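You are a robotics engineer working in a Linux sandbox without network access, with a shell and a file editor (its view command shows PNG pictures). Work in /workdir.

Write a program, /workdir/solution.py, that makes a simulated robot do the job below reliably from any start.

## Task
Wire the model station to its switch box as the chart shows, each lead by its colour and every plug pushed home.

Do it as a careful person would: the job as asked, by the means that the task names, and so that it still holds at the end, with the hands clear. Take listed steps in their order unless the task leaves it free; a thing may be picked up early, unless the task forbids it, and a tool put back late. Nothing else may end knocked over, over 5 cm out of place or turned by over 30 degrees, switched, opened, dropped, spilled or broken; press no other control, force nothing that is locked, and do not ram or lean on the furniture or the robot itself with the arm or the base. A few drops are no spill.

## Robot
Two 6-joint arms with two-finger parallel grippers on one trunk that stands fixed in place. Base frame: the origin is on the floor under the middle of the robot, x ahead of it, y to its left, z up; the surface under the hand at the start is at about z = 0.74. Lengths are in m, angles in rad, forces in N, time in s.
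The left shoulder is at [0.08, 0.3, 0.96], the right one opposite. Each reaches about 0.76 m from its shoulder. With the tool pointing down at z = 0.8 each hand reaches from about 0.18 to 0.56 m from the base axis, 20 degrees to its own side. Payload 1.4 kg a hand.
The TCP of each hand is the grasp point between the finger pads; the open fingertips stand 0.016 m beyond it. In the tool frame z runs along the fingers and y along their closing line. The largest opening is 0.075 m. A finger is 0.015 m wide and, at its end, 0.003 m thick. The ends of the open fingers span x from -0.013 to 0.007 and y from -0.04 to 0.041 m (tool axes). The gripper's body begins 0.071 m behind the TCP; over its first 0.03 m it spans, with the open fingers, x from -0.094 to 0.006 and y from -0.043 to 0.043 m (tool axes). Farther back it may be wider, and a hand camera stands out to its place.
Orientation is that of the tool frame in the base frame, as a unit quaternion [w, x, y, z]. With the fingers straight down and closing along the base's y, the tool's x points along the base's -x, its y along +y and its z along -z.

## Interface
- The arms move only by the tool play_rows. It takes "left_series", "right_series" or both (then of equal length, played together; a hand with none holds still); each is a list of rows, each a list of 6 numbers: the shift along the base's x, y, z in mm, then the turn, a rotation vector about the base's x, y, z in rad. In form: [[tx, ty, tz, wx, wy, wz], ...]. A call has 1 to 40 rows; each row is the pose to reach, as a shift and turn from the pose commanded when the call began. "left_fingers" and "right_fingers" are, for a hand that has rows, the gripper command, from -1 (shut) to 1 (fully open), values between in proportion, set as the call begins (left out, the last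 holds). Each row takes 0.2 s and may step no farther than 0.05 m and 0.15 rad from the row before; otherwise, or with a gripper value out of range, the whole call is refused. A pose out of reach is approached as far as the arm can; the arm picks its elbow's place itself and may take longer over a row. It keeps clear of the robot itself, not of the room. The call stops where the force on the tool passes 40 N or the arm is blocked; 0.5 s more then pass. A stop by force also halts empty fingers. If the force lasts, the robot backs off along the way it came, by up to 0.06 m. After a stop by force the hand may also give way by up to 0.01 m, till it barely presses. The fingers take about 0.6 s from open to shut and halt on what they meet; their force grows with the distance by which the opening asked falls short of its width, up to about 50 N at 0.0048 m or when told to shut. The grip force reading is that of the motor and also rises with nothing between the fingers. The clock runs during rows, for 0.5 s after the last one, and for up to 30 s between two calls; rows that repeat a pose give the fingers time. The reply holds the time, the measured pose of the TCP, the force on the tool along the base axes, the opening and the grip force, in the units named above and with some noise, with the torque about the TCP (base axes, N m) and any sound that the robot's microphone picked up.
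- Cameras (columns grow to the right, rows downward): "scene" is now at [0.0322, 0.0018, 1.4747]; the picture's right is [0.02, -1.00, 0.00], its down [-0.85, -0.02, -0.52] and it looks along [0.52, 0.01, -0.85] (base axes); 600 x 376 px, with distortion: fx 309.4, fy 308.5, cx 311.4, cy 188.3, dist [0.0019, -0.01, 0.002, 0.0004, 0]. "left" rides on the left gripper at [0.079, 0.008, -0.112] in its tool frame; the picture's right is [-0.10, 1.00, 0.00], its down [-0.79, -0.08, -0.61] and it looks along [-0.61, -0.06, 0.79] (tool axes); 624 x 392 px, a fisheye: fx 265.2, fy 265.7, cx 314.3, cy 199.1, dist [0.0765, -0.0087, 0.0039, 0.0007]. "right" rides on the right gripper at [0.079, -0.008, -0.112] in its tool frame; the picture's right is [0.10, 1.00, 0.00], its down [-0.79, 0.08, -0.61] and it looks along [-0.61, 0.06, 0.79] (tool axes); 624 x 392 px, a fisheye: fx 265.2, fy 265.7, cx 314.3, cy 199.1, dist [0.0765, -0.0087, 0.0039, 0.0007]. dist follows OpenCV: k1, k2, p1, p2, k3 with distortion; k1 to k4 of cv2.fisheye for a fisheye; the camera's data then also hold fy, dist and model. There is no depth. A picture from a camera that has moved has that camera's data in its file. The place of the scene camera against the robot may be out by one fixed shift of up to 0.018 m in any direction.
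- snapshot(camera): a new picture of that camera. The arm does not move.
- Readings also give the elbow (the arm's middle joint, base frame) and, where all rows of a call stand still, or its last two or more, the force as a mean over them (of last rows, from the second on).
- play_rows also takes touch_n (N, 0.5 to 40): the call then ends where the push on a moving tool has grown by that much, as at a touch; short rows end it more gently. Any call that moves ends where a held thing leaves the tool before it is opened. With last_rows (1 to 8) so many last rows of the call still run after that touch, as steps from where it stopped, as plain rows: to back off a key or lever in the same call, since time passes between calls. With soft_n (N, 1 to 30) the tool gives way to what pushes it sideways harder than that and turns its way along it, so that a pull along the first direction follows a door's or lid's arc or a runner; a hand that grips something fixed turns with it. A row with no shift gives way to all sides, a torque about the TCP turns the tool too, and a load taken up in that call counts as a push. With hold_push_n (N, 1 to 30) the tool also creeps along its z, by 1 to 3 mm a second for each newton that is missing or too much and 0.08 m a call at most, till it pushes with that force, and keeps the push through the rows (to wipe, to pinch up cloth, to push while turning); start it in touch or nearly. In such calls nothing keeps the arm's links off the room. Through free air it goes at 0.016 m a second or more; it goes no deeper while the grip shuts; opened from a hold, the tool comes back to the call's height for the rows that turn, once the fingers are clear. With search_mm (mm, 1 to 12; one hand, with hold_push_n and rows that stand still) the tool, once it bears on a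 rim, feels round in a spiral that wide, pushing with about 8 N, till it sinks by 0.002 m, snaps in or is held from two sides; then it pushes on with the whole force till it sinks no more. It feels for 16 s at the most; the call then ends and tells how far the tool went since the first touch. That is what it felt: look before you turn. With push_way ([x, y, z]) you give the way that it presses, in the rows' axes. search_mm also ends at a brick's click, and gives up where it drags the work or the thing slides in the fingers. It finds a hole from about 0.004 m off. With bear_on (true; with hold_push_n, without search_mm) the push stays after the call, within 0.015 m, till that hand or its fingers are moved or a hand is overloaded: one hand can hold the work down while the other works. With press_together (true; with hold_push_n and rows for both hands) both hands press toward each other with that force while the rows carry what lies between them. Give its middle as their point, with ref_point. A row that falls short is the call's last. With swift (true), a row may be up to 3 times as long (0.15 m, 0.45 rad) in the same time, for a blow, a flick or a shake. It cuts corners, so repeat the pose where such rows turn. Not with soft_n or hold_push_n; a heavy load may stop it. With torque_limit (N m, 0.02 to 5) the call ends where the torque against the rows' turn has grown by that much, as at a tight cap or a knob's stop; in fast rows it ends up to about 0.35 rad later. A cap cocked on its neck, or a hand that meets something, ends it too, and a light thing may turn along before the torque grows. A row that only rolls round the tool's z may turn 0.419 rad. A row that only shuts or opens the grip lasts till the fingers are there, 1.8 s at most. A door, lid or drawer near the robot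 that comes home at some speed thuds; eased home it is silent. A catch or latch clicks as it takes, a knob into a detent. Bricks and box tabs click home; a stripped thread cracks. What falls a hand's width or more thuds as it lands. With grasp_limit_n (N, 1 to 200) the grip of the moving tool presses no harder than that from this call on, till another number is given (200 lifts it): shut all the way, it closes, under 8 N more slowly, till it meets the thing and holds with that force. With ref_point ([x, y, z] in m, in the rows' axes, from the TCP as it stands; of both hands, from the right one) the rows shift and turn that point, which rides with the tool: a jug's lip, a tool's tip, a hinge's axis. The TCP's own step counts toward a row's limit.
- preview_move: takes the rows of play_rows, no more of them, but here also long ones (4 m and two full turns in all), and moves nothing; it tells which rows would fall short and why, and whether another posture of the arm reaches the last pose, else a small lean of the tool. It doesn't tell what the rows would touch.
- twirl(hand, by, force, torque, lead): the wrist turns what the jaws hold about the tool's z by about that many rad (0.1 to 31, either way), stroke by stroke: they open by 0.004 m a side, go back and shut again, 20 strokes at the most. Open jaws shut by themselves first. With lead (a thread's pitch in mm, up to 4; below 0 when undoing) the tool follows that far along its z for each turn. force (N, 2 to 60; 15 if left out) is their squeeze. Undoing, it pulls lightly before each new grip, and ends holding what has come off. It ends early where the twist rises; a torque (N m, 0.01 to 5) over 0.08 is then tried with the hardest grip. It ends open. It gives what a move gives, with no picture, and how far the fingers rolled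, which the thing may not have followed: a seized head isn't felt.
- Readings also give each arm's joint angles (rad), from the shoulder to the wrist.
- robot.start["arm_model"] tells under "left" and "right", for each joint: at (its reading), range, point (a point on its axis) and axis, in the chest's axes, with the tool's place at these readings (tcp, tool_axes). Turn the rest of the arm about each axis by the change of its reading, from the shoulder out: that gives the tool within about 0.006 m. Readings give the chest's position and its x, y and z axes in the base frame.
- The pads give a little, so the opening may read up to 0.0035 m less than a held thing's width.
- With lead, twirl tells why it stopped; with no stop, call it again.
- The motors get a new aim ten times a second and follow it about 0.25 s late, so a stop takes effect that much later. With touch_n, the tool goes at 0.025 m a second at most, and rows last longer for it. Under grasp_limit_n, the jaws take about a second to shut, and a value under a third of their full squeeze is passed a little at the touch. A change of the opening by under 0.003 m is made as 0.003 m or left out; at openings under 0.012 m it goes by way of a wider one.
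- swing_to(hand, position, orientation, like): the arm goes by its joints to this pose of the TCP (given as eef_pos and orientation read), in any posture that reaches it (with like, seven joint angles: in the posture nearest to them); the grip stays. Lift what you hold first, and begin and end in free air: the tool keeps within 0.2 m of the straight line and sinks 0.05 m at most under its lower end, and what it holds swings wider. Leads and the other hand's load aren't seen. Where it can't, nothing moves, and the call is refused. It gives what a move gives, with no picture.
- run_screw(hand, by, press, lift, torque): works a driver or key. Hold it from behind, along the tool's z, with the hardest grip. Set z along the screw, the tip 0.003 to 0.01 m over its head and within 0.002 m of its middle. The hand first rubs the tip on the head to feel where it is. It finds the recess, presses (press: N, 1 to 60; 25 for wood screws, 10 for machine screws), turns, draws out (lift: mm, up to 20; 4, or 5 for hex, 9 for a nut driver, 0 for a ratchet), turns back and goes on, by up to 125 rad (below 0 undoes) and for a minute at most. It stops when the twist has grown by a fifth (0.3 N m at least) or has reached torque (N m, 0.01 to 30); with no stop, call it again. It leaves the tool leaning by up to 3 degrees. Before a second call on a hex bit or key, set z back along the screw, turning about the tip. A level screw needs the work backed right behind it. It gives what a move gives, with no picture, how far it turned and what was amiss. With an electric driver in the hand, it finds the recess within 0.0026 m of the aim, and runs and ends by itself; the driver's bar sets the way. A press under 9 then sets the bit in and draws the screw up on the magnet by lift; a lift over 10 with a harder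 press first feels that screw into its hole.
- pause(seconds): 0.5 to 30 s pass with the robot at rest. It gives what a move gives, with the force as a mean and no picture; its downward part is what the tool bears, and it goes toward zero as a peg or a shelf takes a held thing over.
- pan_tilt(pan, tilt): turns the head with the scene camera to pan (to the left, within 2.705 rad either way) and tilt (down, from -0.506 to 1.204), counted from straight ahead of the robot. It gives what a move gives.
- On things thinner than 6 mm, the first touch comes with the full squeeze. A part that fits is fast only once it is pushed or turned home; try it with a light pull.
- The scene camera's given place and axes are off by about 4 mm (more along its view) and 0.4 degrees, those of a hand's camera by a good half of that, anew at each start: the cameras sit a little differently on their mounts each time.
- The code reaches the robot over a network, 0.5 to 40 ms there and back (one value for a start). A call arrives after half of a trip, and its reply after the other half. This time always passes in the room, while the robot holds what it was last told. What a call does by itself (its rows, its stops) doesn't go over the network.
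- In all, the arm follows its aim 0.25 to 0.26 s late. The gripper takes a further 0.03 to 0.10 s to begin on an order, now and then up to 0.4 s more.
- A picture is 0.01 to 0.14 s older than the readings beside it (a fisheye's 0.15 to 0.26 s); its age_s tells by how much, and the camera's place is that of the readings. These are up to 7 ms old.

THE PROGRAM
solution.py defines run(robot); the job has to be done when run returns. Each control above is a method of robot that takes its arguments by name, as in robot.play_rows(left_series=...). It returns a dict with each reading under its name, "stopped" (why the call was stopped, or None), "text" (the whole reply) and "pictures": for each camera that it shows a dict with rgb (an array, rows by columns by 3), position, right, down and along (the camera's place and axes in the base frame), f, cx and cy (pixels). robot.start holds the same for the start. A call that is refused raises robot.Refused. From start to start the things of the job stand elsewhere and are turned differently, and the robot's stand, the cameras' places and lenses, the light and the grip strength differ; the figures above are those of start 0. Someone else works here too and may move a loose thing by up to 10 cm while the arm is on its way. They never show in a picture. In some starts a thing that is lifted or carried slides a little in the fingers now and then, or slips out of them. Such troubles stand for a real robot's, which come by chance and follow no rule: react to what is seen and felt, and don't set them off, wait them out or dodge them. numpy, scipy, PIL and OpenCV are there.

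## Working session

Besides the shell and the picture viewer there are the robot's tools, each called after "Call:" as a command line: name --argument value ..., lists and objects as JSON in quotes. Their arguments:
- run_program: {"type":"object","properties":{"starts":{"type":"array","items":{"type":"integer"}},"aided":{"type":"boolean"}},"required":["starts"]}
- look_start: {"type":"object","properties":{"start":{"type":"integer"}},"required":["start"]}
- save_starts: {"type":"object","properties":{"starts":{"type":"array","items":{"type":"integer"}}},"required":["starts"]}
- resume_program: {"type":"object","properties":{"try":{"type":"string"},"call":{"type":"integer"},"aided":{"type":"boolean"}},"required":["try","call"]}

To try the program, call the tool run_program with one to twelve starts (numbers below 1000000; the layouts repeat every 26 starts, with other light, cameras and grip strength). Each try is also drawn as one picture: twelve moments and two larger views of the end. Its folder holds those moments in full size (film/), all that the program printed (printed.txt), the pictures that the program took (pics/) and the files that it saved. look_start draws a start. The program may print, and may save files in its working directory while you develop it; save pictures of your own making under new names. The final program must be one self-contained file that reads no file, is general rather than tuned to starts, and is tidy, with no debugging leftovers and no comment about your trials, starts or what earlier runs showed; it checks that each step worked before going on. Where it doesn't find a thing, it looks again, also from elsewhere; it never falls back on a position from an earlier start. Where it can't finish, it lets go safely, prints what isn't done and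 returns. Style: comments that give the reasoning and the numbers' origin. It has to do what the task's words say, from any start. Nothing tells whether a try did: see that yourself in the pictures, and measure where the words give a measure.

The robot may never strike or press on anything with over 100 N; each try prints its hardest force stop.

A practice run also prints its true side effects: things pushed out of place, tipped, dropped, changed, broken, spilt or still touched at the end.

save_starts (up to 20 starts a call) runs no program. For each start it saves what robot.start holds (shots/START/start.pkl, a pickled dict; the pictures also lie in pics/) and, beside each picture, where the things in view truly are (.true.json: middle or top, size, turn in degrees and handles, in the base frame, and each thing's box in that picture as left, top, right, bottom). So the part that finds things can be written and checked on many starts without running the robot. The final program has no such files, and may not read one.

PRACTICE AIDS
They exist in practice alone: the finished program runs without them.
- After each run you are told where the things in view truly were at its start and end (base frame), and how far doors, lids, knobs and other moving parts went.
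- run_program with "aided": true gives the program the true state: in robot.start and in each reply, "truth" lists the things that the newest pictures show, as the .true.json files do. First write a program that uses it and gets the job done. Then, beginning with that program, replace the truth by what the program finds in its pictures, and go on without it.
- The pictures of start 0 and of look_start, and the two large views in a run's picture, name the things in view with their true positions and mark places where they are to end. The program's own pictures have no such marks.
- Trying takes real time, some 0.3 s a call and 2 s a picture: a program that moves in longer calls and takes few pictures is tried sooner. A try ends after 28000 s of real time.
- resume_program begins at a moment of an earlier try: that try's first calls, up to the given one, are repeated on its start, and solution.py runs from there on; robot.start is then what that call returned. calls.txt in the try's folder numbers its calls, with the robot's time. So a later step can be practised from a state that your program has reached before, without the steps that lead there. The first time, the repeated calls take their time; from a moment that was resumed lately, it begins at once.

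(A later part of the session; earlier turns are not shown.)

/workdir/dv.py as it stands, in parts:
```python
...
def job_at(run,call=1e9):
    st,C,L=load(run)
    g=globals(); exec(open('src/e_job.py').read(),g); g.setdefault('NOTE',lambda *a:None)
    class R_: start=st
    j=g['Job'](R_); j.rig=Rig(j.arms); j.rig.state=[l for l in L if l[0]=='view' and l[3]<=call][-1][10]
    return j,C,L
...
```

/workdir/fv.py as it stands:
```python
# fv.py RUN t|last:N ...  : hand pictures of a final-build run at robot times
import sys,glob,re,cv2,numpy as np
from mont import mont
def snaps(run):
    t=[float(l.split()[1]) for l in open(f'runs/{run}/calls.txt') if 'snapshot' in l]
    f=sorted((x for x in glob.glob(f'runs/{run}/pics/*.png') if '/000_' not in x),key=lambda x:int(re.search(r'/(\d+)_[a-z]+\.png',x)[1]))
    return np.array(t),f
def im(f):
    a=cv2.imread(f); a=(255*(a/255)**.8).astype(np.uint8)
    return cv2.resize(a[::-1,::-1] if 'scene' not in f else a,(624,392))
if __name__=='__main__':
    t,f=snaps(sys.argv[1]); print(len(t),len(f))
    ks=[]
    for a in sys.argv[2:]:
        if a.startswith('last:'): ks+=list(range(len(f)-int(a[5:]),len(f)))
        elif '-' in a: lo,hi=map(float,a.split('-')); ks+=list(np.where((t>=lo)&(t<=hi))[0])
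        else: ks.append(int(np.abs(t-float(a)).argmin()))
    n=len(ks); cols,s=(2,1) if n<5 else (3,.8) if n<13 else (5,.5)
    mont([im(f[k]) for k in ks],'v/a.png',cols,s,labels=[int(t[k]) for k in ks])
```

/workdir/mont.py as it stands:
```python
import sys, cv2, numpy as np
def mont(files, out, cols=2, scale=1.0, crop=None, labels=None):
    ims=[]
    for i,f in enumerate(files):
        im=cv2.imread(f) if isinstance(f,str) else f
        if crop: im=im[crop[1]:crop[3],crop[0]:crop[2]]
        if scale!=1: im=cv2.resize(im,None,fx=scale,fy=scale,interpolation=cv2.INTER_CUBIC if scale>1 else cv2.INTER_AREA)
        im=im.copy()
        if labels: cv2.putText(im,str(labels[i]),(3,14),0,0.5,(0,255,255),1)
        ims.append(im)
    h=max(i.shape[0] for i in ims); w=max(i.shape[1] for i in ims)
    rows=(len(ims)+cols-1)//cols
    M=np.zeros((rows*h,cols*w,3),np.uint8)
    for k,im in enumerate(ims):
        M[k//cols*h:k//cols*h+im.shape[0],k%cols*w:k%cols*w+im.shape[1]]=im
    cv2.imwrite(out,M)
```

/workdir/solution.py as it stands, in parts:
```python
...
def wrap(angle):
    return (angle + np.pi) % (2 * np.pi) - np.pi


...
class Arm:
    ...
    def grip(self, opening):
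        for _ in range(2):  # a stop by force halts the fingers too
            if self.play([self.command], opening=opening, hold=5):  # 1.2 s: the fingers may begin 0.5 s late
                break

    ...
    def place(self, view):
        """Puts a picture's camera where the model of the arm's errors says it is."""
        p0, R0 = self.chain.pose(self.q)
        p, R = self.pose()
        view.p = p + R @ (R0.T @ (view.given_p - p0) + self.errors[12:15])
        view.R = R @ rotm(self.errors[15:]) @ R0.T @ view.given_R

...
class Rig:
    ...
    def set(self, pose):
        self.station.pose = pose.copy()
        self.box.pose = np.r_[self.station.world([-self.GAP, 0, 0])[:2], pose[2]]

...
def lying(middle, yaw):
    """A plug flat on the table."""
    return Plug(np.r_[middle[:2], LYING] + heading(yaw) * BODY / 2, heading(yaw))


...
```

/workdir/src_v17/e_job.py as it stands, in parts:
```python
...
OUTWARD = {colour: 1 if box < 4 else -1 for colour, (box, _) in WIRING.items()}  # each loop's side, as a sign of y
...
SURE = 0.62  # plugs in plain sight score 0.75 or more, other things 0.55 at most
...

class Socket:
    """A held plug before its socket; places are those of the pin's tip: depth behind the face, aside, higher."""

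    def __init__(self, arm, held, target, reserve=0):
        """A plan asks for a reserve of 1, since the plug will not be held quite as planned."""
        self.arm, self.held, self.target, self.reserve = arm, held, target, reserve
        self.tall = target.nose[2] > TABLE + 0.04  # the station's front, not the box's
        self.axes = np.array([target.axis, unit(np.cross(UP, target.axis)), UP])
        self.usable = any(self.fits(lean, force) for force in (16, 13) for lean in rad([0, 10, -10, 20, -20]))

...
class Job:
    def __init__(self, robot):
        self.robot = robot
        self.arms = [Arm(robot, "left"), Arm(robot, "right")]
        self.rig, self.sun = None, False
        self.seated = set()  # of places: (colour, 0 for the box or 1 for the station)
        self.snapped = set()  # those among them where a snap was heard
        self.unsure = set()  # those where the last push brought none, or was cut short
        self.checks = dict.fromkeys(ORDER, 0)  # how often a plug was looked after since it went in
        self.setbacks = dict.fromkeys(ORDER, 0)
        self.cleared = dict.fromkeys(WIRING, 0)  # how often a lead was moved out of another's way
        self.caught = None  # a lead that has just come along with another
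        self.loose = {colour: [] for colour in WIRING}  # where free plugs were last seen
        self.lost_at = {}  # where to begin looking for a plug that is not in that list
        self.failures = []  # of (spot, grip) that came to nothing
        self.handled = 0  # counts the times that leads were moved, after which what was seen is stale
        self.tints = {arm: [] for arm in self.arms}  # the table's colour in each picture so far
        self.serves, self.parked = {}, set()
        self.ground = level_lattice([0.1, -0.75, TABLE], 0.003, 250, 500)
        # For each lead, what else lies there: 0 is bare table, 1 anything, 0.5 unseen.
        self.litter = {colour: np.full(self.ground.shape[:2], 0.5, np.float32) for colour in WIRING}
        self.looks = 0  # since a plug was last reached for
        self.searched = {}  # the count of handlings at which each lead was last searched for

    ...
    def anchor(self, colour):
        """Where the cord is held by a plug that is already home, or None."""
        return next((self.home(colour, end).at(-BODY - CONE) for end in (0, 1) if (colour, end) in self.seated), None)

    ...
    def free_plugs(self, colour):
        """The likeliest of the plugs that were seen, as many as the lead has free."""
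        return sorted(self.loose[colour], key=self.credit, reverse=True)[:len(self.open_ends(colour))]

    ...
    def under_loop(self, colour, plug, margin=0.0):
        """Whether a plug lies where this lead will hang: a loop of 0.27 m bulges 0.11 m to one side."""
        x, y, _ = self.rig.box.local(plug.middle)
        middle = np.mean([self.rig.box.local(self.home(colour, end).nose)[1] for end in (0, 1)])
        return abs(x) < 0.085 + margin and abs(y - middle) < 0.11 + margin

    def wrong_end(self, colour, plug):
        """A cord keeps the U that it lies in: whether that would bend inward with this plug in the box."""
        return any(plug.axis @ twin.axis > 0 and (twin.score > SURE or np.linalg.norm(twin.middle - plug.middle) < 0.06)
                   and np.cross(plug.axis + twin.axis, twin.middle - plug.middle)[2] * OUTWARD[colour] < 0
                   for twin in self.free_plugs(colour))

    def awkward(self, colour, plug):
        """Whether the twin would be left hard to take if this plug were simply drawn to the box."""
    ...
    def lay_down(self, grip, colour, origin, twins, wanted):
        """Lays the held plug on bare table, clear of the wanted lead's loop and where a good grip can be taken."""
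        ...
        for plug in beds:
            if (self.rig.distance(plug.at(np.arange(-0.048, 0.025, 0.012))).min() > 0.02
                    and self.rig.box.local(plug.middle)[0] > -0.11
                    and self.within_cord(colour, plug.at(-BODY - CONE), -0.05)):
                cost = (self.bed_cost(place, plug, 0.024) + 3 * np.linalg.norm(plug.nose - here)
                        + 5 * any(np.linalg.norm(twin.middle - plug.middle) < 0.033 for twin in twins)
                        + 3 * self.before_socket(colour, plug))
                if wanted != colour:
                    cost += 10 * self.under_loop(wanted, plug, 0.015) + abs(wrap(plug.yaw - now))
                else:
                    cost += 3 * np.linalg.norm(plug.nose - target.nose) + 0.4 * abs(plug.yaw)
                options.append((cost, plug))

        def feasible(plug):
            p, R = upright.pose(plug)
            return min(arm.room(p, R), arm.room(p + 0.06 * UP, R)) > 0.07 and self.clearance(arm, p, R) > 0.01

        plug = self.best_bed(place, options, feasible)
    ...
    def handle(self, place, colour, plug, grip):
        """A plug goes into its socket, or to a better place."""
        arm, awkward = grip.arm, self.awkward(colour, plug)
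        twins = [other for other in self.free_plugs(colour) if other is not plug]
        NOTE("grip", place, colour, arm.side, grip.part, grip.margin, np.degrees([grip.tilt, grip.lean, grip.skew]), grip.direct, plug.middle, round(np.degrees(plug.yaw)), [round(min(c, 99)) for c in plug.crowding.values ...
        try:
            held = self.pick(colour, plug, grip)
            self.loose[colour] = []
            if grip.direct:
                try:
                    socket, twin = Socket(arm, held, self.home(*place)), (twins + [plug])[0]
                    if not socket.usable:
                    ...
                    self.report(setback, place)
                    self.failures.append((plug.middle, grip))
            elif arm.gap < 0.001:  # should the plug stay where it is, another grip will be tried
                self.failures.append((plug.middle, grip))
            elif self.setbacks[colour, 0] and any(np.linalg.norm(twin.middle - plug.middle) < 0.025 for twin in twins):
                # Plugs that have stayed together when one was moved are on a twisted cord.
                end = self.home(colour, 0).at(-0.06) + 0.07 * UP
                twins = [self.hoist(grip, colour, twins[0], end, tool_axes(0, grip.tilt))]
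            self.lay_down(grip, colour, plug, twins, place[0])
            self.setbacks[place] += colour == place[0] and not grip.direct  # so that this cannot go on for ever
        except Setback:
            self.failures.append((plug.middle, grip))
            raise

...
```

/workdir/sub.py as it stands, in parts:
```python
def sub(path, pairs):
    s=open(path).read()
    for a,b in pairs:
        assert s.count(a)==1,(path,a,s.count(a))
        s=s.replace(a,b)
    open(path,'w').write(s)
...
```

View /workdir/v/b.png

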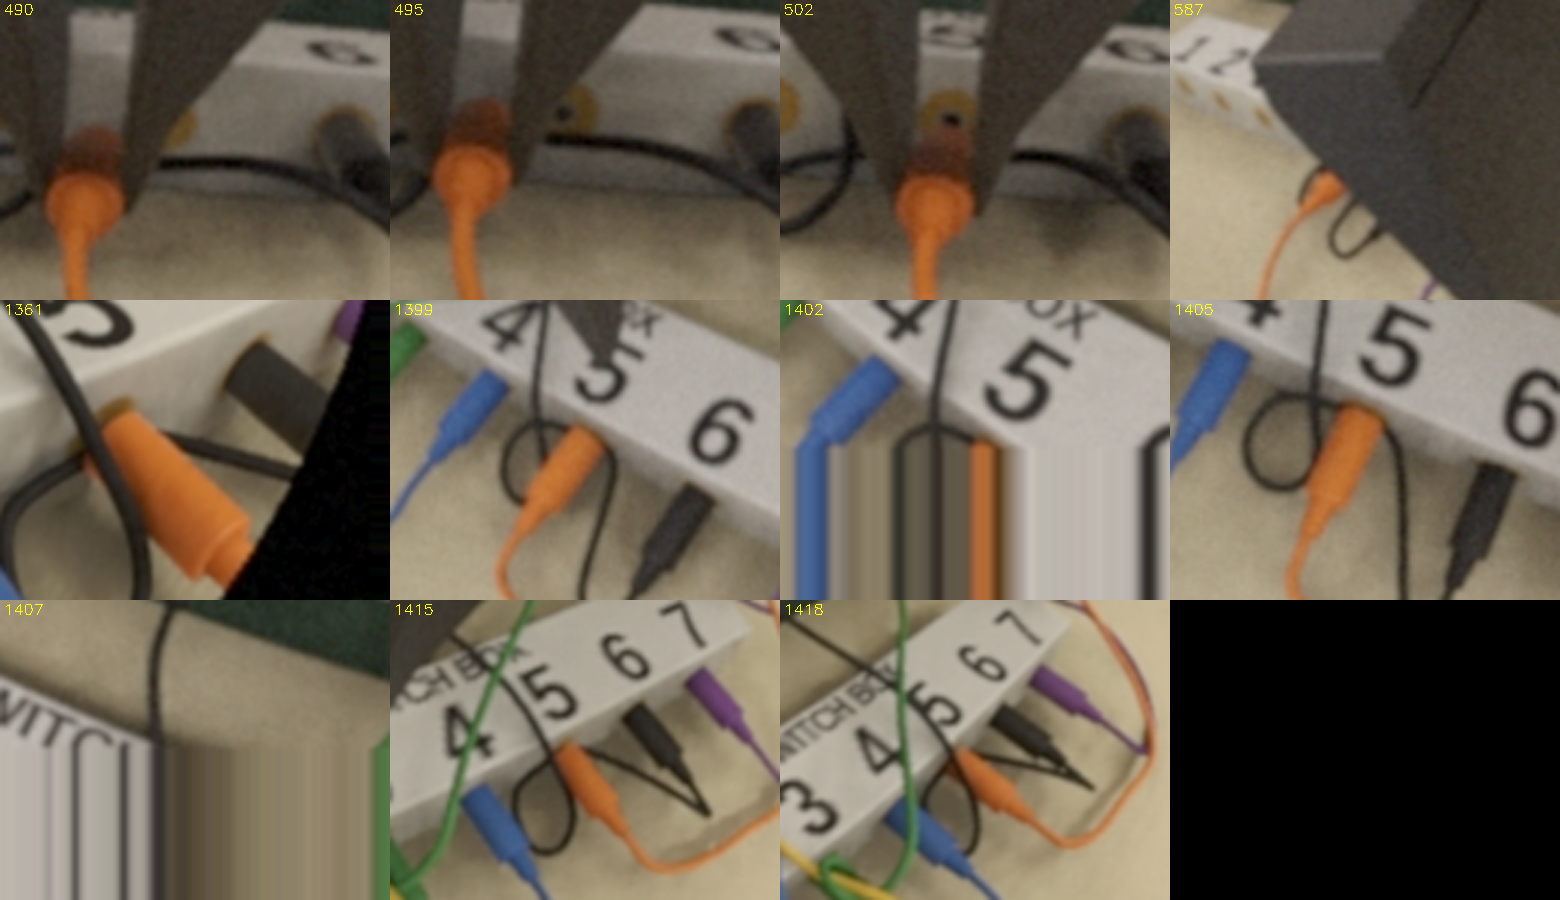

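```bash
cd /workdir; python fv.py 057_start280 50 309 315 317 351 396
```

```text
138 138
```

View /workdir/v/a.png

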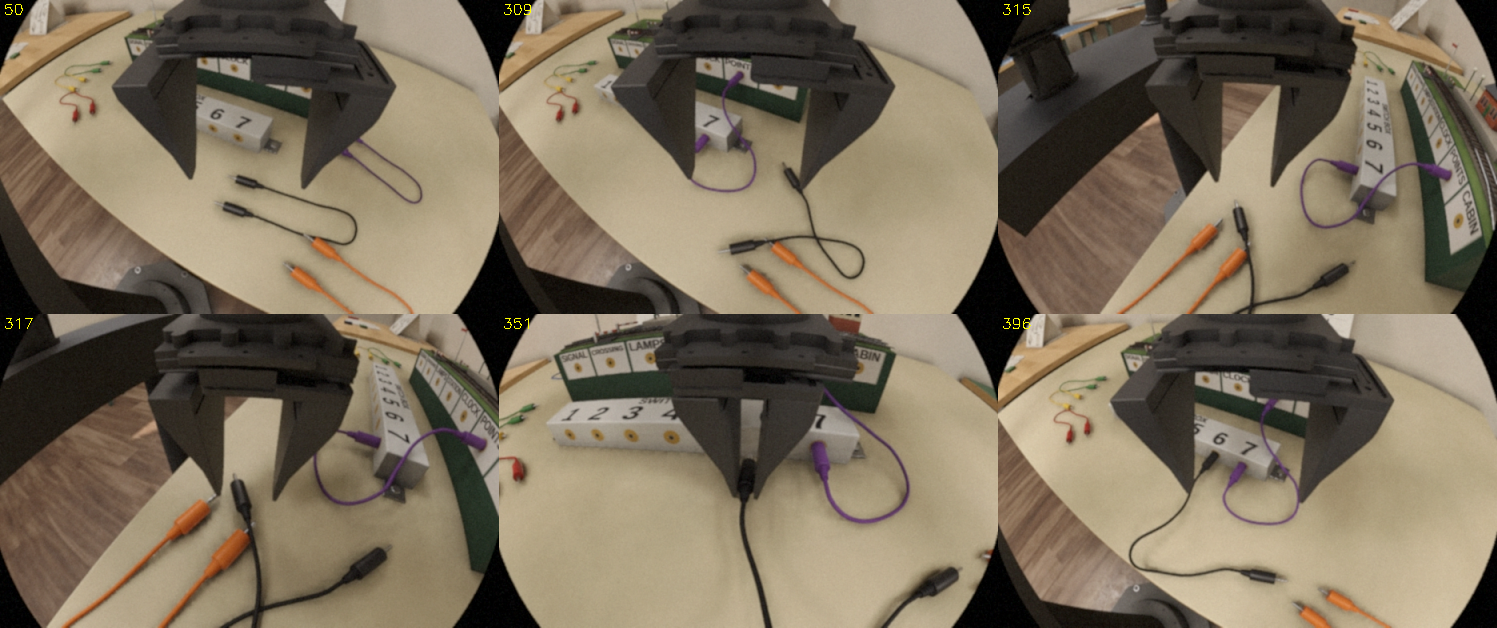

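```bash
cd /workdir; python - <<'EOF'
from fv import *
for run in ('028_start184','024_start176'):
    t,f=snaps(run); print(run,[int(x) for x in t[(t>44)&(t<520)]])
EOF
```

```text
028_start184 [45, 49, 53, 57, 62, 71, 75, 80, 84, 89, 93, 103, 105, 121, 133, 138, 140, 155, 166, 171, 173, 188, 199, 205, 206, 232, 238, 245, 272, 276, 278, 297, 303, 310, 333, 336, 340, 342, 376, 382, 389, 415, 418, 423, 425, 447, 453, 459, 483, 488, 490, 513, 519]
024_start176 [44, 48, 53, 57, 62, 66, 69, 79, 83, 87, 92, 102, 104, 120, 132, 137, 139, 162, 168, 174, 198, 202, 208, 210, 228, 234, 241, 263, 266, 269, 273, 276, 280, 286, 288, 321, 326, 333, 462, 468, 470, 492, 497, 504]
```

```bash
cd /workdir && python - <<'EOF'
from fv import *
ims=[];labs=[]
for run,ts in (('028_start184',(53,333,340,415)),('024_start176',(48,263,286,462))):
    t,f=snaps(run)
    for x in ts: k=int(np.abs(t-x).argmin()); ims.append(im(f[k])); labs.append(f'{run[9:]}:{x}')
mont(ims,'v/a.png',4,.62,labels=labs)
EOF
```

```text
(no output)
```

View /workdir/v/a.png

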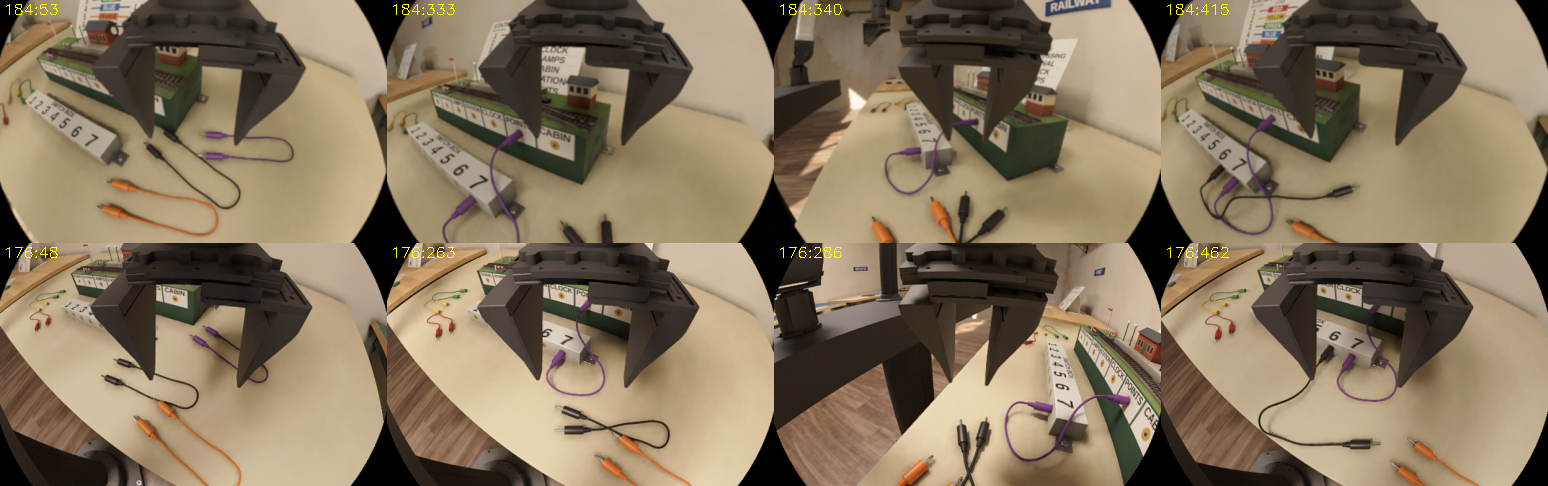

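```bash
cd /workdir && python - <<'EOF'
from sub import sub
sub('src/e_job.py',[
('''class Socket:
    """A held plug before''','''def side_of(plug, twin):
    """Where two plugs lie as the ends of a U: 1 if the twin is on the plug's left, -1 if on its right; else 0."""
    return np.sign(np.cross(plug.axis + twin.axis, twin.middle - plug.middle)[2]) * (plug.axis @ twin.axis > 0)


class Socket:
    """A held plug before'''),
('''        self.failures = []  # of''','''        self.laid = {}  # where a plug of each lead was last laid down, and the bend of its cord
        self.failures = []  # of'''),
('''    def wrong_end(self, colour, plug):
        """A cord keeps the U that it lies in: whether that would bend inward with this plug in the box."""
        return any(plug.axis @ twin.axis > 0 and (twin.score > SURE or np.linalg.norm(twin.middle - plug.middle) < 0.06)
                   and np.cross(plug.axis + twin.axis, twin.middle - plug.middle)[2] * OUTWARD[colour] < 0
                   for twin in self.free_plugs(colour))
''','''    def bend(self, colour, plug):
        """The side to which a loose lead's cord curves from this plug, counted as in side_of.

        A cord keeps the U that it first lay in, even when one of its plugs has since been laid across the other.
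        """
        plugs = self.free_plugs(colour) if self.anchor(colour) is None else []
        spot, bend = self.laid.get(colour, (None, 0))
        if plugs and bend:
            laid = min(plugs, key=lambda other: np.linalg.norm(other.middle - spot))
            if np.linalg.norm(laid.middle - spot) < 0.03:  # the cord's spring shifts it a little
                return bend if laid is plug else -bend
        return sum(side_of(plug, twin) for twin in plugs
                   if twin.score > SURE or np.linalg.norm(twin.middle - plug.middle) < 0.06)

    def wrong_end(self, colour, plug):
        """Whether the cord would bend inward with this plug in the box, to where the next plug could pinch it."""
        return self.bend(colour, plug) == -OUTWARD[colour]
'''),
('''                    cost += 10 * self.under_loop(wanted, plug, 0.015) + abs(wrap(plug.yaw - now))
''','''                    crossed = any(side_of(plug, twin) * side_of(origin, twin) < 0 for twin in twins)
                    cost += 10 * self.under_loop(wanted, plug, 0.015) + abs(wrap(plug.yaw - now)) + 2 * crossed
'''),
('''        arm, awkward = grip.arm, self.awkward(colour, plug)
''','''        arm, awkward, bend = grip.arm, self.awkward(colour, plug), self.bend(colour, plug)
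'''),
('''            self.lay_down(grip, colour, plug, twins, place[0])
''','''            self.lay_down(grip, colour, plug, twins, place[0])
            self.laid[colour] = self.lost_at[colour], bend
'''),
])
EOF
python final.py | tail -4 && awk 'length>120' solution.py; python - <<'EOF'
import numpy as np, importlib.util
def load(f):
    s=importlib.util.spec_from_file_location('m',f); m=importlib.util.module_from_spec(s); s.loader.exec_module(m); return m
old,new=load('final_v17.py'),load('solution.py')
r=np.random.default_rng(0); diff=0; n=0
for _ in range(3000):
    spec=[(r.uniform(-.06,.06,3),r.uniform(-3.14,3.14),r.uniform(.4,.9)) for _ in range(r.integers(1,4))]
    c=r.choice(list(new.WIRING)); seated={(c,0)} if r.random()<.3 else set(); res=[]
    for m in (old,new):
        j=m.Job.__new__(m.Job); j.seated=seated; j.failures=[]; j.laid={}
        j.home=lambda *a,m=m: m.lying(np.zeros(3),0.)
        P=[m.lying(p,y) for p,y,_ in spec]
        for p,s in zip(P,spec): p.score=s[2]
        j.loose={c:P}; res.append([bool(j.wrong_end(c,p)) for p in j.free_plugs(c)])
    diff+=res[0]!=res[1]; n+=any(res[1])
print('differences without memory',diff,'of',n)
j=new.Job.__new__(new.Job); j.seated=set(); j.failures=[]; j.laid={}
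far,near=new.lying(np.array([.368,-.214,0]),1.57),new.lying(np.array([.329,-.219,0]),1.57); far.score=near.score=.8
j.loose={'black':[far,near]}; print(j.wrong_end('black',far),j.wrong_end('black',near))
moved=new.lying(np.array([.28,-.27,0]),2.0); moved.score=.8
j.laid['black']=moved.middle,j.bend('black',far); j.loose={'black':[moved,near]}; print(j.wrong_end('black',moved),j.wrong_end('black',near), 1.5*(False or j.wrong_end('black',moved)))
EOF
```

```text
never used: []
2124 solution.py
1995:        print(f"{describe(place)}: {setback}" if place else setback)
2120:        print("Not done: " + "; ".join(missing) if missing else "All plugs are home.")
differences without memory 0 of 594
True False
True False 1.5
```

```bash
cd /workdir && cp solution.py final_v18.py && rm -rf src_v18 && cp -r src src_v18; OMP_NUM_THREADS=1 python t151.py 057; cp v/a.png v/end057.png
```

```text
(no output)
```

Call:
run_program --starts '[280,306,332,288,314,286,287,289,290,291,292,293]'

```text
start 280: the program ran to its end; ended at 1366 s after 1003 calls; force stops 1, the hardest at 40 N; side effects: none; picture: runs/059_start280/film.png
truly, at the start (base frame, m): red lead middle [0.371, 0.228, 0.743]; red plug middle [0.335, 0.156, 0.746], turned 137.0 degrees; red plug middle [0.368, 0.134, 0.746], turned 22.0 degrees; yellow lead middle [0.41, 0.372, 0.743]; yellow plug middle [0.393, 0.277, 0.746], turned 6.0 degrees; yellow plug middle [0.432, 0.286, 0.746], turned 179.0 degrees; green lead middle [0.464, 0.374, 0.745]; green plug middle [0.476, 0.285, 0.746], turned -163.0 degrees; green plug middle [0.514, 0.295, 0.746], turned -161.0 degrees; blue lead middle [0.682, 0.359, 0.743]; orange lead middle [0.291, -0.411, 0.743]; orange plug middle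 [0.292, -0.319, 0.746], turned -5.0 degrees; orange plug middle [0.331, -0.328, 0.746], turned -4.0 degrees; black lead middle [0.36, -0.306, 0.743]; black plug middle [0.329, -0.219, 0.746], turned -177.0 degrees; black plug middle [0.368, -0.214, 0.746], turned 177.0 degrees
truly, at the end (base frame, m): red lead middle [0.392, 0.098, 0.764]; red plug middle [0.409, 0.076, 0.758], turned 90.0 degrees; red plug middle [0.514, 0.074, 0.798], turned -122.0 degrees; yellow lead middle [0.398, 0.122, 0.771]; yellow plug middle [0.409, 0.034, 0.758], turned 91.0 degrees; yellow plug middle [0.514, 0.136, 0.798], turned 94.0 degrees; green lead middle [0.411, -0.06, 0.769]; green plug middle [0.409, -0.008, 0.758], turned 92.0 degrees; green plug middle [0.514, -0.112, 0.798], turned -90.0 degrees; blue lead middle [0.391, 0.011, 0.766]; blue plug middle [0.409, -0.05, 0.758], turned -90.0 degrees; blue plug middle [0.514, 0.012, 0.798], turned -84.0 degrees; orange lead middle [0.395, -0.185, 0.766]; orange plug middle [0.409, -0.092, 0.758], turned -82.0 degrees; orange plug middle [0.514, -0.236, 0.798], turned 98.0 degrees; black lead middle [0.415, -0.126, 0.771]
blue plug in switch box socket 4: the fingers do not hold the plug by its body (0.0044 m)
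blue plug in switch box socket 4: the fingers do not hold the plug by its body (0.0 m)
blue plug in switch box socket 4: the fingers do not hold the plug by its body (0.0 m)
blue plug in switch box socket 4: the fingers do not hold the plug by its body (0.004 m)
blue plug in switch box socket 4: the plug has slid in the fingers
All plugs are home.

start 306: the program ran to its end; ended at 1346 s after 987 calls; force stops 0; side effects: none; picture: runs/059_start306/film.png
truly, at the start (base frame, m): red lead middle [0.371, 0.228, 0.743]; red plug middle [0.335, 0.156, 0.746], turned 137.0 degrees; red plug middle [0.368, 0.134, 0.746], turned 22.0 degrees; yellow lead middle [0.41, 0.372, 0.743]; yellow plug middle [0.393, 0.277, 0.746], turned 6.0 degrees; yellow plug middle [0.432, 0.286, 0.746], turned 179.0 degrees; green lead middle [0.464, 0.374, 0.745]; green plug middle [0.476, 0.285, 0.746], turned -163.0 degrees; green plug middle [0.514, 0.295, 0.746], turned -161.0 degrees; blue lead middle [0.682, 0.359, 0.743]; blue plug middle [0.643, 0.275, 0.746], turned -9.0 degrees; blue plug middle [0.681, 0.266, 0.746], turned 15.0 degrees; orange lead middle [0.291, -0.411, 0.743]; orange plug middle [0.292, -0.319, 0.746], turned -5.0 degrees; orange plug middle [0.331, -0.328, 0.746], turned -4.0 degrees; black lead middle [0.36, -0.306, 0.743]
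truly, at the end (base frame, m): red lead middle [0.392, 0.098, 0.764]; red plug middle [0.409, 0.076, 0.758], turned 90.0 degrees; red plug middle [0.514, 0.074, 0.798], turned -163.0 degrees; yellow lead middle [0.398, 0.122, 0.771]; yellow plug middle [0.409, 0.034, 0.758], turned 92.0 degrees; yellow plug middle [0.514, 0.136, 0.798], turned 91.0 degrees; green lead middle [0.409, -0.061, 0.769]; green plug middle [0.409, -0.008, 0.758], turned 92.0 degrees; green plug middle [0.514, -0.112, 0.798], turned -90.0 degrees; blue lead middle [0.392, 0.013, 0.768]; blue plug middle [0.514, 0.012, 0.798], turned 90.0 degrees; blue plug middle [0.409, -0.05, 0.758], turned -90.0 degrees; orange lead middle [0.395, -0.185, 0.765]; orange plug middle [0.409, -0.092, 0.758], turned 81.0 degrees; orange plug middle [0.514, -0.236, 0.798], turned 74.0 degrees; black lead middle [0.415, -0.125, 0.771]
blue plug in switch box socket 4: the fingers do not hold the plug by its body (0.0052 m)
blue plug in switch box socket 4: the plug has slid in the fingers
All plugs are home.

start 332: the program ran to its end; ended at 1421 s after 1046 calls; force stops 1, the hardest at 41 N; side effects: none; picture: runs/059_start332/film.png
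truly, at the start (base frame, m): red lead middle [0.371, 0.228, 0.743]; red plug middle [0.335, 0.156, 0.746], turned 137.0 degrees; red plug middle [0.368, 0.134, 0.746], turned 22.0 degrees; yellow lead middle [0.41, 0.372, 0.743]; yellow plug middle [0.393, 0.277, 0.746], turned 6.0 degrees; yellow plug middle [0.432, 0.286, 0.746], turned 179.0 degrees; green lead middle [0.464, 0.374, 0.745]; green plug middle [0.476, 0.285, 0.746], turned -163.0 degrees; green plug middle [0.514, 0.295, 0.746], turned -161.0 degrees; blue lead middle [0.682, 0.359, 0.743]; blue plug middle [0.643, 0.275, 0.746], turned -9.0 degrees; blue plug middle [0.681, 0.266, 0.746], turned 15.0 degrees; orange lead middle [0.291, -0.411, 0.743]; orange plug middle [0.292, -0.319, 0.746], turned -5.0 degrees; orange plug middle [0.331, -0.328, 0.746], turned -4.0 degrees; black lead middle [0.36, -0.306, 0.743]
truly, at the end (base frame, m): red lead middle [0.392, 0.1, 0.765]; red plug middle [0.409, 0.076, 0.758], turned 90.0 degrees; red plug middle [0.514, 0.074, 0.798], turned -104.0 degrees; yellow lead middle [0.431, 0.054, 0.789]; yellow plug middle [0.409, 0.034, 0.758], turned 91.0 degrees; yellow plug middle [0.514, 0.136, 0.798], turned 91.0 degrees; green lead middle [0.438, -0.025, 0.782]; green plug middle [0.409, -0.008, 0.758], turned -90.0 degrees; green plug middle [0.514, -0.111, 0.798], turned 87.0 degrees; blue lead middle [0.395, 0.015, 0.765]; blue plug middle [0.409, -0.05, 0.758], turned -90.0 degrees; blue plug middle [0.514, 0.012, 0.798], turned 92.0 degrees; orange lead middle [0.395, -0.185, 0.766]; orange plug middle [0.409, -0.092, 0.758], turned -85.0 degrees; orange plug middle [0.514, -0.236, 0.798], turned 83.0 degrees; black lead middle [0.416, -0.125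, 0.771]
blue plug in switch box socket 4: the plug does not meet the face where it should
All plugs are home.

start 288: the program ran to its end; ended at 1357 s after 1015 calls; force stops 0; side effects: none; picture: runs/059_start288/film.png
truly, at the start (base frame, m): red lead middle [0.337, 0.412, 0.743]; red plug middle [0.302, 0.327, 0.746], turned 164.0 degrees; red plug middle [0.342, 0.32, 0.746], turned -4.0 degrees; yellow lead middle [0.438, 0.495, 0.743]; yellow plug middle [0.39, 0.417, 0.746], turned -14.0 degrees; yellow plug middle [0.427, 0.404, 0.746], turned 149.0 degrees; green lead middle [0.458, 0.414, 0.743]; green plug middle [0.421, 0.328, 0.746], turned 171.0 degrees; green plug middle [0.46, 0.325, 0.746], turned 171.0 degrees; blue lead middle [0.615, 0.492, 0.743]; orange lead middle [0.408, -0.193, 0.743]; orange plug middle [0.366, -0.111, 0.746], turned 22.0 degrees; orange plug middle [0.405, -0.101, 0.746], turned 24.0 degrees; black lead middle [0.473, -0.207, 0.743]; black plug middle [0.478, -0.115, 0.746], turned 160.0 degrees; black plug middle [0.516, -0.126, 0.746], turned -11.0 degrees
truly, at the end (base frame, m): red lead middle [0.399, 0.259, 0.764]; red plug middle [0.409, 0.226, 0.758], turned 91.0 degrees; red plug middle [0.514, 0.224, 0.798], turned -91.0 degrees; yellow lead middle [0.391, 0.261, 0.765]; yellow plug middle [0.409, 0.184, 0.758], turned 91.0 degrees; yellow plug middle [0.514, 0.286, 0.798], turned 92.0 degrees; green lead middle [0.423, 0.123, 0.776]; green plug middle [0.409, 0.142, 0.758], turned 91.0 degrees; green plug middle [0.514, 0.038, 0.798], turned -89.0 degrees; blue lead middle [0.39, 0.158, 0.765]; blue plug middle [0.409, 0.1, 0.758], turned 90.0 degrees; blue plug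 middle [0.514, 0.162, 0.798], turned -94.0 degrees; orange lead middle [0.395, -0.035, 0.765]; orange plug middle [0.409, 0.058, 0.758], turned -82.0 degrees; orange plug middle [0.514, -0.086, 0.798], turned 93.0 degrees; black lead middle [0.417, 0.023, 0.773]
All plugs are home.

start 314: the program ran to its end; ended at 1333 s after 990 calls; force stops 0; side effects: none; picture: runs/059_start314/film.png
truly, at the start (base frame, m): red lead middle [0.337, 0.412, 0.743]; red plug middle [0.302, 0.327, 0.746], turned 164.0 degrees; red plug middle [0.342, 0.32, 0.746], turned -4.0 degrees; yellow lead middle [0.438, 0.495, 0.743]; yellow plug middle [0.39, 0.417, 0.746], turned -14.0 degrees; yellow plug middle [0.427, 0.404, 0.746], turned 149.0 degrees; green lead middle [0.458, 0.414, 0.743]; green plug middle [0.421, 0.328, 0.746], turned 171.0 degrees; green plug middle [0.46, 0.325, 0.746], turned 171.0 degrees; blue plug middle [0.605, 0.4, 0.746], turned 10.0 degrees; orange lead middle [0.408, -0.193, 0.743]; orange plug middle [0.366, -0.111, 0.746], turned 22.0 degrees; orange plug middle [0.405, -0.101, 0.746], turned 24.0 degrees; black lead middle [0.473, -0.207, 0.743]; black plug middle [0.478, -0.115, 0.746], turned 160.0 degrees; black plug middle [0.516, -0.126, 0.746], turned -11.0 degrees
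truly, at the end (base frame, m): red lead middle [0.405, 0.262, 0.764]; red plug middle [0.409, 0.226, 0.758], turned 96.0 degrees; red plug middle [0.514, 0.224, 0.798], turned 94.0 degrees; yellow lead middle [0.394, 0.261, 0.762]; yellow plug middle [0.409, 0.184, 0.758], turned 91.0 degrees; yellow plug middle [0.514, 0.286, 0.798], turned 91.0 degrees; green lead middle [0.404, 0.074, 0.776]; green plug middle [0.409, 0.142, 0.758], turned 92.0 degrees; green plug middle [0.514, 0.038, 0.798], turned 90.0 degrees; blue lead middle [0.391, 0.159, 0.764]; blue plug middle [0.409, 0.1, 0.758], turned 89.0 degrees; blue plug middle [0.514, 0.162, 0.798], turned -114.0 degrees; orange lead middle [0.395, -0.035, 0.764]; orange plug middle [0.409, 0.058, 0.758], turned -83.0 degrees; orange plug middle [0.514, -0.086, 0.798], turned 87.0 degrees; black lead middle [0.417, 0.023, 0.773]
All plugs are home.

start 286: the program ran to its end; ended at 1198 s after 893 calls; force stops 0; side effects: none; picture: runs/059_start286/film.png
truly, at the start (base frame, m): red lead middle [0.363, 0.259, 0.746]; red plug middle [0.353, 0.167, 0.746], turned 11.0 degrees; red plug middle [0.392, 0.174, 0.746], turned 11.0 degrees; yellow lead middle [0.341, 0.337, 0.743]; yellow plug middle [0.376, 0.252, 0.746], turned 36.0 degrees; yellow plug middle [0.408, 0.274, 0.746], turned -153.0 degrees; green lead middle [0.514, 0.352, 0.743]; green plug middle [0.474, 0.268, 0.746], turned 160.0 degrees; green plug middle [0.513, 0.26, 0.746], turned 161.0 degrees; blue lead middle [0.614, 0.391, 0.743]; blue plug middle [0.585, 0.304, 0.746], turned -2.0 degrees; blue plug middle [0.625, 0.3, 0.746], turned 23.0 degrees; orange lead middle [0.29, -0.355, 0.743]; orange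 plug middle [0.29, -0.263, 0.746], turned 146.0 degrees; orange plug middle [0.329, -0.272, 0.746], turned -8.0 degrees; black lead middle [0.309, -0.266, 0.745]
truly, at the end (base frame, m): red lead middle [0.399, 0.159, 0.764]; red plug middle [0.409, 0.126, 0.758], turned 90.0 degrees; red plug middle [0.514, 0.124, 0.798], turned 91.0 degrees; yellow lead middle [0.388, 0.158, 0.772]; yellow plug middle [0.409, 0.084, 0.758], turned 124.0 degrees; yellow plug middle [0.514, 0.186, 0.798], turned 96.0 degrees; green lead middle [0.426, 0.022, 0.777]; green plug middle [0.409, 0.042, 0.758], turned 98.0 degrees; green plug middle [0.514, -0.062, 0.798], turned 81.0 degrees; blue lead middle [0.39, 0.054, 0.781]; blue plug middle [0.514, 0.062, 0.798], turned 90.0 degrees; blue plug middle [0.409, 0.0, 0.758], turned 90.0 degrees; orange lead middle [0.395, -0.135, 0.766]; orange plug middle [0.409, -0.042, 0.758], turned 83.0 degrees; orange plug middle [0.514, -0.186, 0.798], turned 82.0 degrees; black lead middle [0.414, -0.076, 0.771]
blue plug in switch box socket 4: the fingers do not hold the plug by its body (0.0 m)
All plugs are home.

start 287: the program ran to its end; ended at 1234 s after 933 calls; force stops 2, the hardest at 40 N; side effects: none; picture: runs/059_start287/film.png
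truly, at the start (base frame, m): red lead middle [0.259, 0.331, 0.742]; red plug middle [0.289, 0.244, 0.746], turned -149.0 degrees; red plug middle [0.323, 0.265, 0.746], turned -149.0 degrees; yellow lead middle [0.411, 0.31, 0.743]; yellow plug middle [0.411, 0.218, 0.746], turned 17.0 degrees; yellow plug middle [0.45, 0.226, 0.746], turned 174.0 degrees; green lead middle [0.474, 0.424, 0.743]; green plug middle [0.481, 0.333, 0.746], turned -170.0 degrees; green plug middle [0.519, 0.344, 0.746], turned -170.0 degrees; blue lead middle [0.637, 0.368, 0.743]; blue plug middle [0.572, 0.302, 0.746], turned -28.0 degrees; blue plug middle [0.606, 0.281, 0.746], turned -4.0 degrees; orange lead middle [0.329, -0.447, 0.743]; orange plug middle [0.346, -0.357, 0.746], turned -15.0 degrees; orange plug middle [0.383, -0.373, 0.746], turned -14.0 degrees; black lead middle [0.351, -0.337, 0.743]
truly, at the end (base frame, m): red lead middle [0.405, 0.162, 0.764]; red plug middle [0.409, 0.126, 0.758], turned -91.0 degrees; red plug middle [0.514, 0.124, 0.798], turned 93.0 degrees; yellow lead middle [0.391, 0.162, 0.766]; yellow plug middle [0.409, 0.084, 0.758], turned 94.0 degrees; yellow plug middle [0.514, 0.186, 0.798], turned 105.0 degrees; green lead middle [0.426, 0.023, 0.777]; green plug middle [0.409, 0.042, 0.758], turned -100.0 degrees; green plug middle [0.514, -0.062, 0.798], turned 94.0 degrees; blue lead middle [0.39, 0.059, 0.766]; blue plug middle [0.409, 0.0, 0.758], turned -93.0 degrees; blue plug middle [0.514, 0.062, 0.798], turned -47.0 degrees; orange lead middle [0.394, -0.134, 0.766]; orange plug middle [0.409, -0.042, 0.758], turned 88.0 degrees; orange plug middle [0.514, -0.186, 0.798], turned 88.0 degrees; black lead middle [0.411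, -0.073, 0.769]
All plugs are home.

start 289: the program ran to its end; ended at 1549 s after 1134 calls; force stops 3, the hardest at 40 N; side effects: none; picture: runs/059_start289/film.png
truly, at the start (base frame, m): red lead middle [0.272, 0.216, 0.743]; red plug middle [0.29, 0.125, 0.746], turned -162.0 degrees; red plug middle [0.326, 0.141, 0.746], turned 30.0 degrees; yellow lead middle [0.309, 0.374, 0.743]; yellow plug middle [0.331, 0.284, 0.746], turned 30.0 degrees; yellow plug middle [0.367, 0.301, 0.746], turned -173.0 degrees; green lead middle [0.423, 0.266, 0.743]; green plug middle [0.414, 0.175, 0.746], turned 180.0 degrees; green plug middle [0.453, 0.179, 0.746], turned -180.0 degrees; blue lead middle [0.567, 0.356, 0.743]; blue plug middle [0.574, 0.264, 0.746], turned 20.0 degrees; blue plug middle [0.612, 0.275, 0.746], turned 45.0 degrees; orange lead middle [0.295, -0.363, 0.743]; orange plug middle [0.271, -0.275, 0.746], turned 4.0 degrees; orange plug middle [0.311, -0.272, 0.746], turned 2.0 degrees; black lead middle [0.333, -0.365, 0.743]
truly, at the end (base frame, m): red lead middle [0.349, 0.108, 0.763]; red plug middle [0.359, 0.076, 0.758], turned 94.0 degrees; red plug middle [0.464, 0.074, 0.798], turned 93.0 degrees; yellow lead middle [0.34, 0.11, 0.766]; yellow plug middle [0.359, 0.034, 0.758], turned 94.0 degrees; yellow plug middle [0.464, 0.136, 0.798], turned 93.0 degrees; green lead middle [0.374, -0.028, 0.777]; green plug middle [0.359, -0.008, 0.758], turned -95.0 degrees; green plug middle [0.464, -0.112, 0.798], turned 91.0 degrees; blue lead middle [0.34, 0.009, 0.765]; blue plug middle [0.359, -0.05, 0.758], turned 138.0 degrees; blue plug middle [0.464, 0.012, 0.798], turned 90.0 degrees;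 orange lead middle [0.347, -0.178, 0.777]; orange plug middle [0.464, -0.236, 0.798], turned 90.0 degrees; orange plug middle [0.359, -0.092, 0.758], turned 90.0 degrees; black lead middle [0.369, -0.123, 0.776]
purple plug in switch box socket 7: the arm was stopped
orange plug in station socket CABIN: the arm was stopped
All plugs are home.

start 290: the program ran to its end; ended at 1161 s after 838 calls; force stops 0; side effects: none; picture: runs/059_start290/film.png
truly, at the start (base frame, m): red lead middle [0.398, 0.241, 0.743]; red plug middle [0.345, 0.166, 0.746], turned 150.0 degrees; red plug middle [0.381, 0.15, 0.746], turned -15.0 degrees; yellow lead middle [0.319, 0.346, 0.743]; yellow plug middle [0.339, 0.255, 0.746], turned 29.0 degrees; yellow plug middle [0.373, 0.272, 0.746], turned -162.0 degrees; green lead middle [0.48, 0.35, 0.743]; green plug middle [0.476, 0.258, 0.746], turned -177.0 degrees; green plug middle [0.515, 0.265, 0.746], turned -176.0 degrees; blue lead middle [0.578, 0.38, 0.743]; blue plug middle [0.589, 0.289, 0.746], turned 23.0 degrees; blue plug middle [0.626, 0.302, 0.746], turned 47.0 degrees; orange lead middle [0.328, -0.325, 0.743]; orange plug middle [0.309, -0.235, 0.746], turned 7.0 degrees; orange plug middle [0.349, -0.235, 0.746], turned 7.0 degrees; black lead middle [0.435, -0.339, 0.743]
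truly, at the end (base frame, m): red lead middle [0.396, 0.156, 0.768]; red plug middle [0.409, 0.126, 0.758], turned -91.0 degrees; red plug middle [0.514, 0.124, 0.798], turned 94.0 degrees; yellow lead middle [0.389, 0.158, 0.768]; yellow plug middle [0.409, 0.084, 0.758], turned 94.0 degrees; yellow plug middle [0.514, 0.186, 0.798], turned 98.0 degrees; green lead middle [0.425, 0.023, 0.777]; green plug middle [0.409, 0.042, 0.758], turned 92.0 degrees; green plug middle [0.514, -0.062, 0.798], turned -86.0 degrees; blue lead middle [0.392, 0.06, 0.764]; blue plug middle [0.409, 0.0, 0.758], turned 90.0 degrees; blue plug middle [0.514, 0.062, 0.798], turned 91.0 degrees; orange lead middle [0.395, -0.135, 0.765]; orange plug middle [0.409, -0.042, 0.758], turned -89.0 degrees; orange plug middle [0.514, -0.186, 0.798], turned 84.0 degrees; black lead middle [0.415, -0.075, 0.771]
All plugs are home.

start 291: the program ran to its end; ended at 2108 s after 1627 calls; force stops 2, the hardest at 40 N; side effects: none; picture: runs/059_start291/film.png
truly, at the start (base frame, m): red lead middle [0.271, 0.421, 0.743]; red plug middle [0.268, 0.329, 0.746], turned -175.0 degrees; red plug middle [0.308, 0.336, 0.746], turned 15.0 degrees; yellow lead middle [0.324, 0.351, 0.744]; yellow plug middle [0.303, 0.263, 0.746], turned -1.0 degrees; yellow plug middle [0.343, 0.261, 0.746], turned 154.0 degrees; green lead middle [0.411, 0.451, 0.743]; green plug middle [0.434, 0.362, 0.746], turned -160.0 degrees; green plug middle [0.469, 0.38, 0.746], turned -160.0 degrees; blue lead middle [0.563, 0.463, 0.743]; blue plug middle [0.548, 0.372, 0.746], turned 7.0 degrees; blue plug middle [0.588, 0.375, 0.746], turned 32.0 degrees; orange lead middle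 [0.261, -0.231, 0.743]; orange plug middle [0.266, -0.139, 0.746], turned -8.0 degrees; orange plug middle [0.304, -0.15, 0.746], turned -8.0 degrees; black lead middle [0.422, -0.35, 0.743]
truly, at the end (base frame, m): red lead middle [0.351, 0.181, 0.772]; red plug middle [0.359, 0.176, 0.758], turned 86.0 degrees; red plug middle [0.464, 0.174, 0.798], turned 89.0 degrees; yellow lead middle [0.339, 0.208, 0.764]; yellow plug middle [0.359, 0.134, 0.758], turned 91.0 degrees; yellow plug middle [0.464, 0.236, 0.798], turned 148.0 degrees; green lead middle [0.376, 0.073, 0.777]; green plug middle [0.359, 0.092, 0.758], turned -99.0 degrees; green plug middle [0.464, -0.012, 0.798], turned 89.0 degrees; blue lead middle [0.34, 0.108, 0.765]; blue plug middle [0.359, 0.05, 0.758], turned 91.0 degrees; blue plug middle [0.464, 0.112, 0.798], turned -83.0 degrees; orange lead middle [0.344, -0.084, 0.777]; orange plug middle [0.464, -0.136, 0.798], turned 93.0 degrees; orange plug middle [0.359, 0.008, 0.758], turned -88.0 degrees; black lead middle [0.364, -0.025, 0.771]
purple plug in switch box socket 7: the plug lies out of this grip's reach
purple plug in switch box socket 7: the plug has slid in the fingers
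black plug in switch box socket 6: the pin does not find the hole
black plug in switch box socket 6: the socket is out of this grip's reach
black plug in station socket STATION: the pin does not find the hole
All plugs are home.

start 292: the program ran to its end; ended at 1165 s after 847 calls; force stops 0; side effects: none; picture: runs/059_start292/film.png
truly, at the start (base frame, m): red lead middle [0.227, 0.361, 0.743]; red plug middle [0.241, 0.269, 0.746], turned -166.0 degrees; red plug middle [0.278, 0.284, 0.746], turned 26.0 degrees; yellow lead middle [0.284, 0.27, 0.745]; yellow plug middle [0.241, 0.19, 0.746], turned -15.0 degrees; yellow plug middle [0.279, 0.178, 0.746], turned -6.0 degrees; green lead middle [0.383, 0.319, 0.743]; green plug middle [0.34, 0.238, 0.746], turned 158.0 degrees; green plug middle [0.379, 0.227, 0.746], turned 159.0 degrees; blue lead middle [0.5, 0.334, 0.743]; blue plug middle [0.486, 0.243, 0.746], turned 8.0 degrees; blue plug middle [0.526, 0.245, 0.746], turned 32.0 degrees; orange lead middle [0.295, -0.299, 0.743]; orange plug middle [0.228, -0.272, 0.746], turned 30.0 degrees; orange plug middle [0.255, -0.193, 0.746], turned -159.0 degrees; black lead middle [0.35, -0.427, 0.743]
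truly, at the end (base frame, m): red lead middle [0.348, 0.107, 0.764]; red plug middle [0.359, 0.076, 0.758], turned 91.0 degrees; red plug middle [0.464, 0.074, 0.798], turned -92.0 degrees; yellow lead middle [0.344, 0.115, 0.773]; yellow plug middle [0.464, 0.136, 0.798], turned 87.0 degrees; yellow plug middle [0.359, 0.034, 0.758], turned -93.0 degrees; green lead middle [0.35, -0.078, 0.777]; green plug middle [0.359, -0.008, 0.758], turned 92.0 degrees; green plug middle [0.464, -0.112, 0.798], turned 92.0 degrees; blue lead middle [0.343, 0.011, 0.774]; blue plug middle [0.464, 0.012, 0.798], turned 90.0 degrees; blue plug middle [0.359, -0.05, 0.758], turned 88.0 degrees; orange lead middle [0.344, -0.184, 0.778]; orange plug middle [0.464, -0.236, 0.798], turned 94.0 degrees; orange plug middle [0.359, -0.092, 0.758], turned -89.0 degrees; black lead middle [0.364, -0.124, 0.771]
All plugs are home.

start 293: the program ran to its end; ended at 1188 s after 871 calls; force stops 1, the hardest at 40 N; side effects: none; picture: runs/059_start293/film.png
truly, at the start (base frame, m): red lead middle [0.366, 0.429, 0.743]; red plug middle [0.313, 0.353, 0.746], turned 151.0 degrees; red plug middle [0.351, 0.338, 0.746], turned -16.0 degrees; yellow lead middle [0.299, 0.31, 0.745]; yellow plug middle [0.335, 0.228, 0.746], turned 31.0 degrees; yellow plug middle [0.369, 0.248, 0.746], turned -158.0 degrees; green lead middle [0.443, 0.41, 0.743]; green plug middle [0.478, 0.325, 0.746], turned -152.0 degrees; green plug middle [0.511, 0.348, 0.746], turned -151.0 degrees; blue lead middle [0.644, 0.388, 0.743]; orange lead middle [0.282, -0.281, 0.743]; orange plug middle [0.275, -0.189, 0.746], turned 0.0 degrees; orange plug middle [0.314, -0.195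, 0.746], turned 0.0 degrees; black lead middle [0.435, -0.34, 0.743]; black plug middle [0.414, -0.25, 0.746], turned 176.0 degrees; black plug middle [0.454, -0.249, 0.746], turned 170.0 degrees
truly, at the end (base frame, m): red lead middle [0.405, 0.166, 0.764]; red plug middle [0.409, 0.126, 0.758], turned 92.0 degrees; red plug middle [0.514, 0.124, 0.798], turned 90.0 degrees; yellow lead middle [0.387, 0.157, 0.771]; yellow plug middle [0.409, 0.084, 0.758], turned 90.0 degrees; yellow plug middle [0.514, 0.186, 0.798], turned 92.0 degrees; green lead middle [0.425, 0.022, 0.776]; green plug middle [0.409, 0.042, 0.758], turned 91.0 degrees; green plug middle [0.514, -0.062, 0.798], turned 94.0 degrees; blue lead middle [0.39, 0.055, 0.78]; blue plug middle [0.514, 0.062, 0.798], turned 90.0 degrees; blue plug middle [0.409, 0.0, 0.758], turned 90.0 degrees; orange lead middle [0.395, -0.135, 0.766]; orange plug middle [0.409, -0.042, 0.758], turned -83.0 degrees; orange plug middle [0.514, -0.186, 0.798], turned 83.0 degrees; black lead middle [0.413, -0.074, 0.77]
blue plug in switch box socket 4: out of reach
All plugs are home.
```

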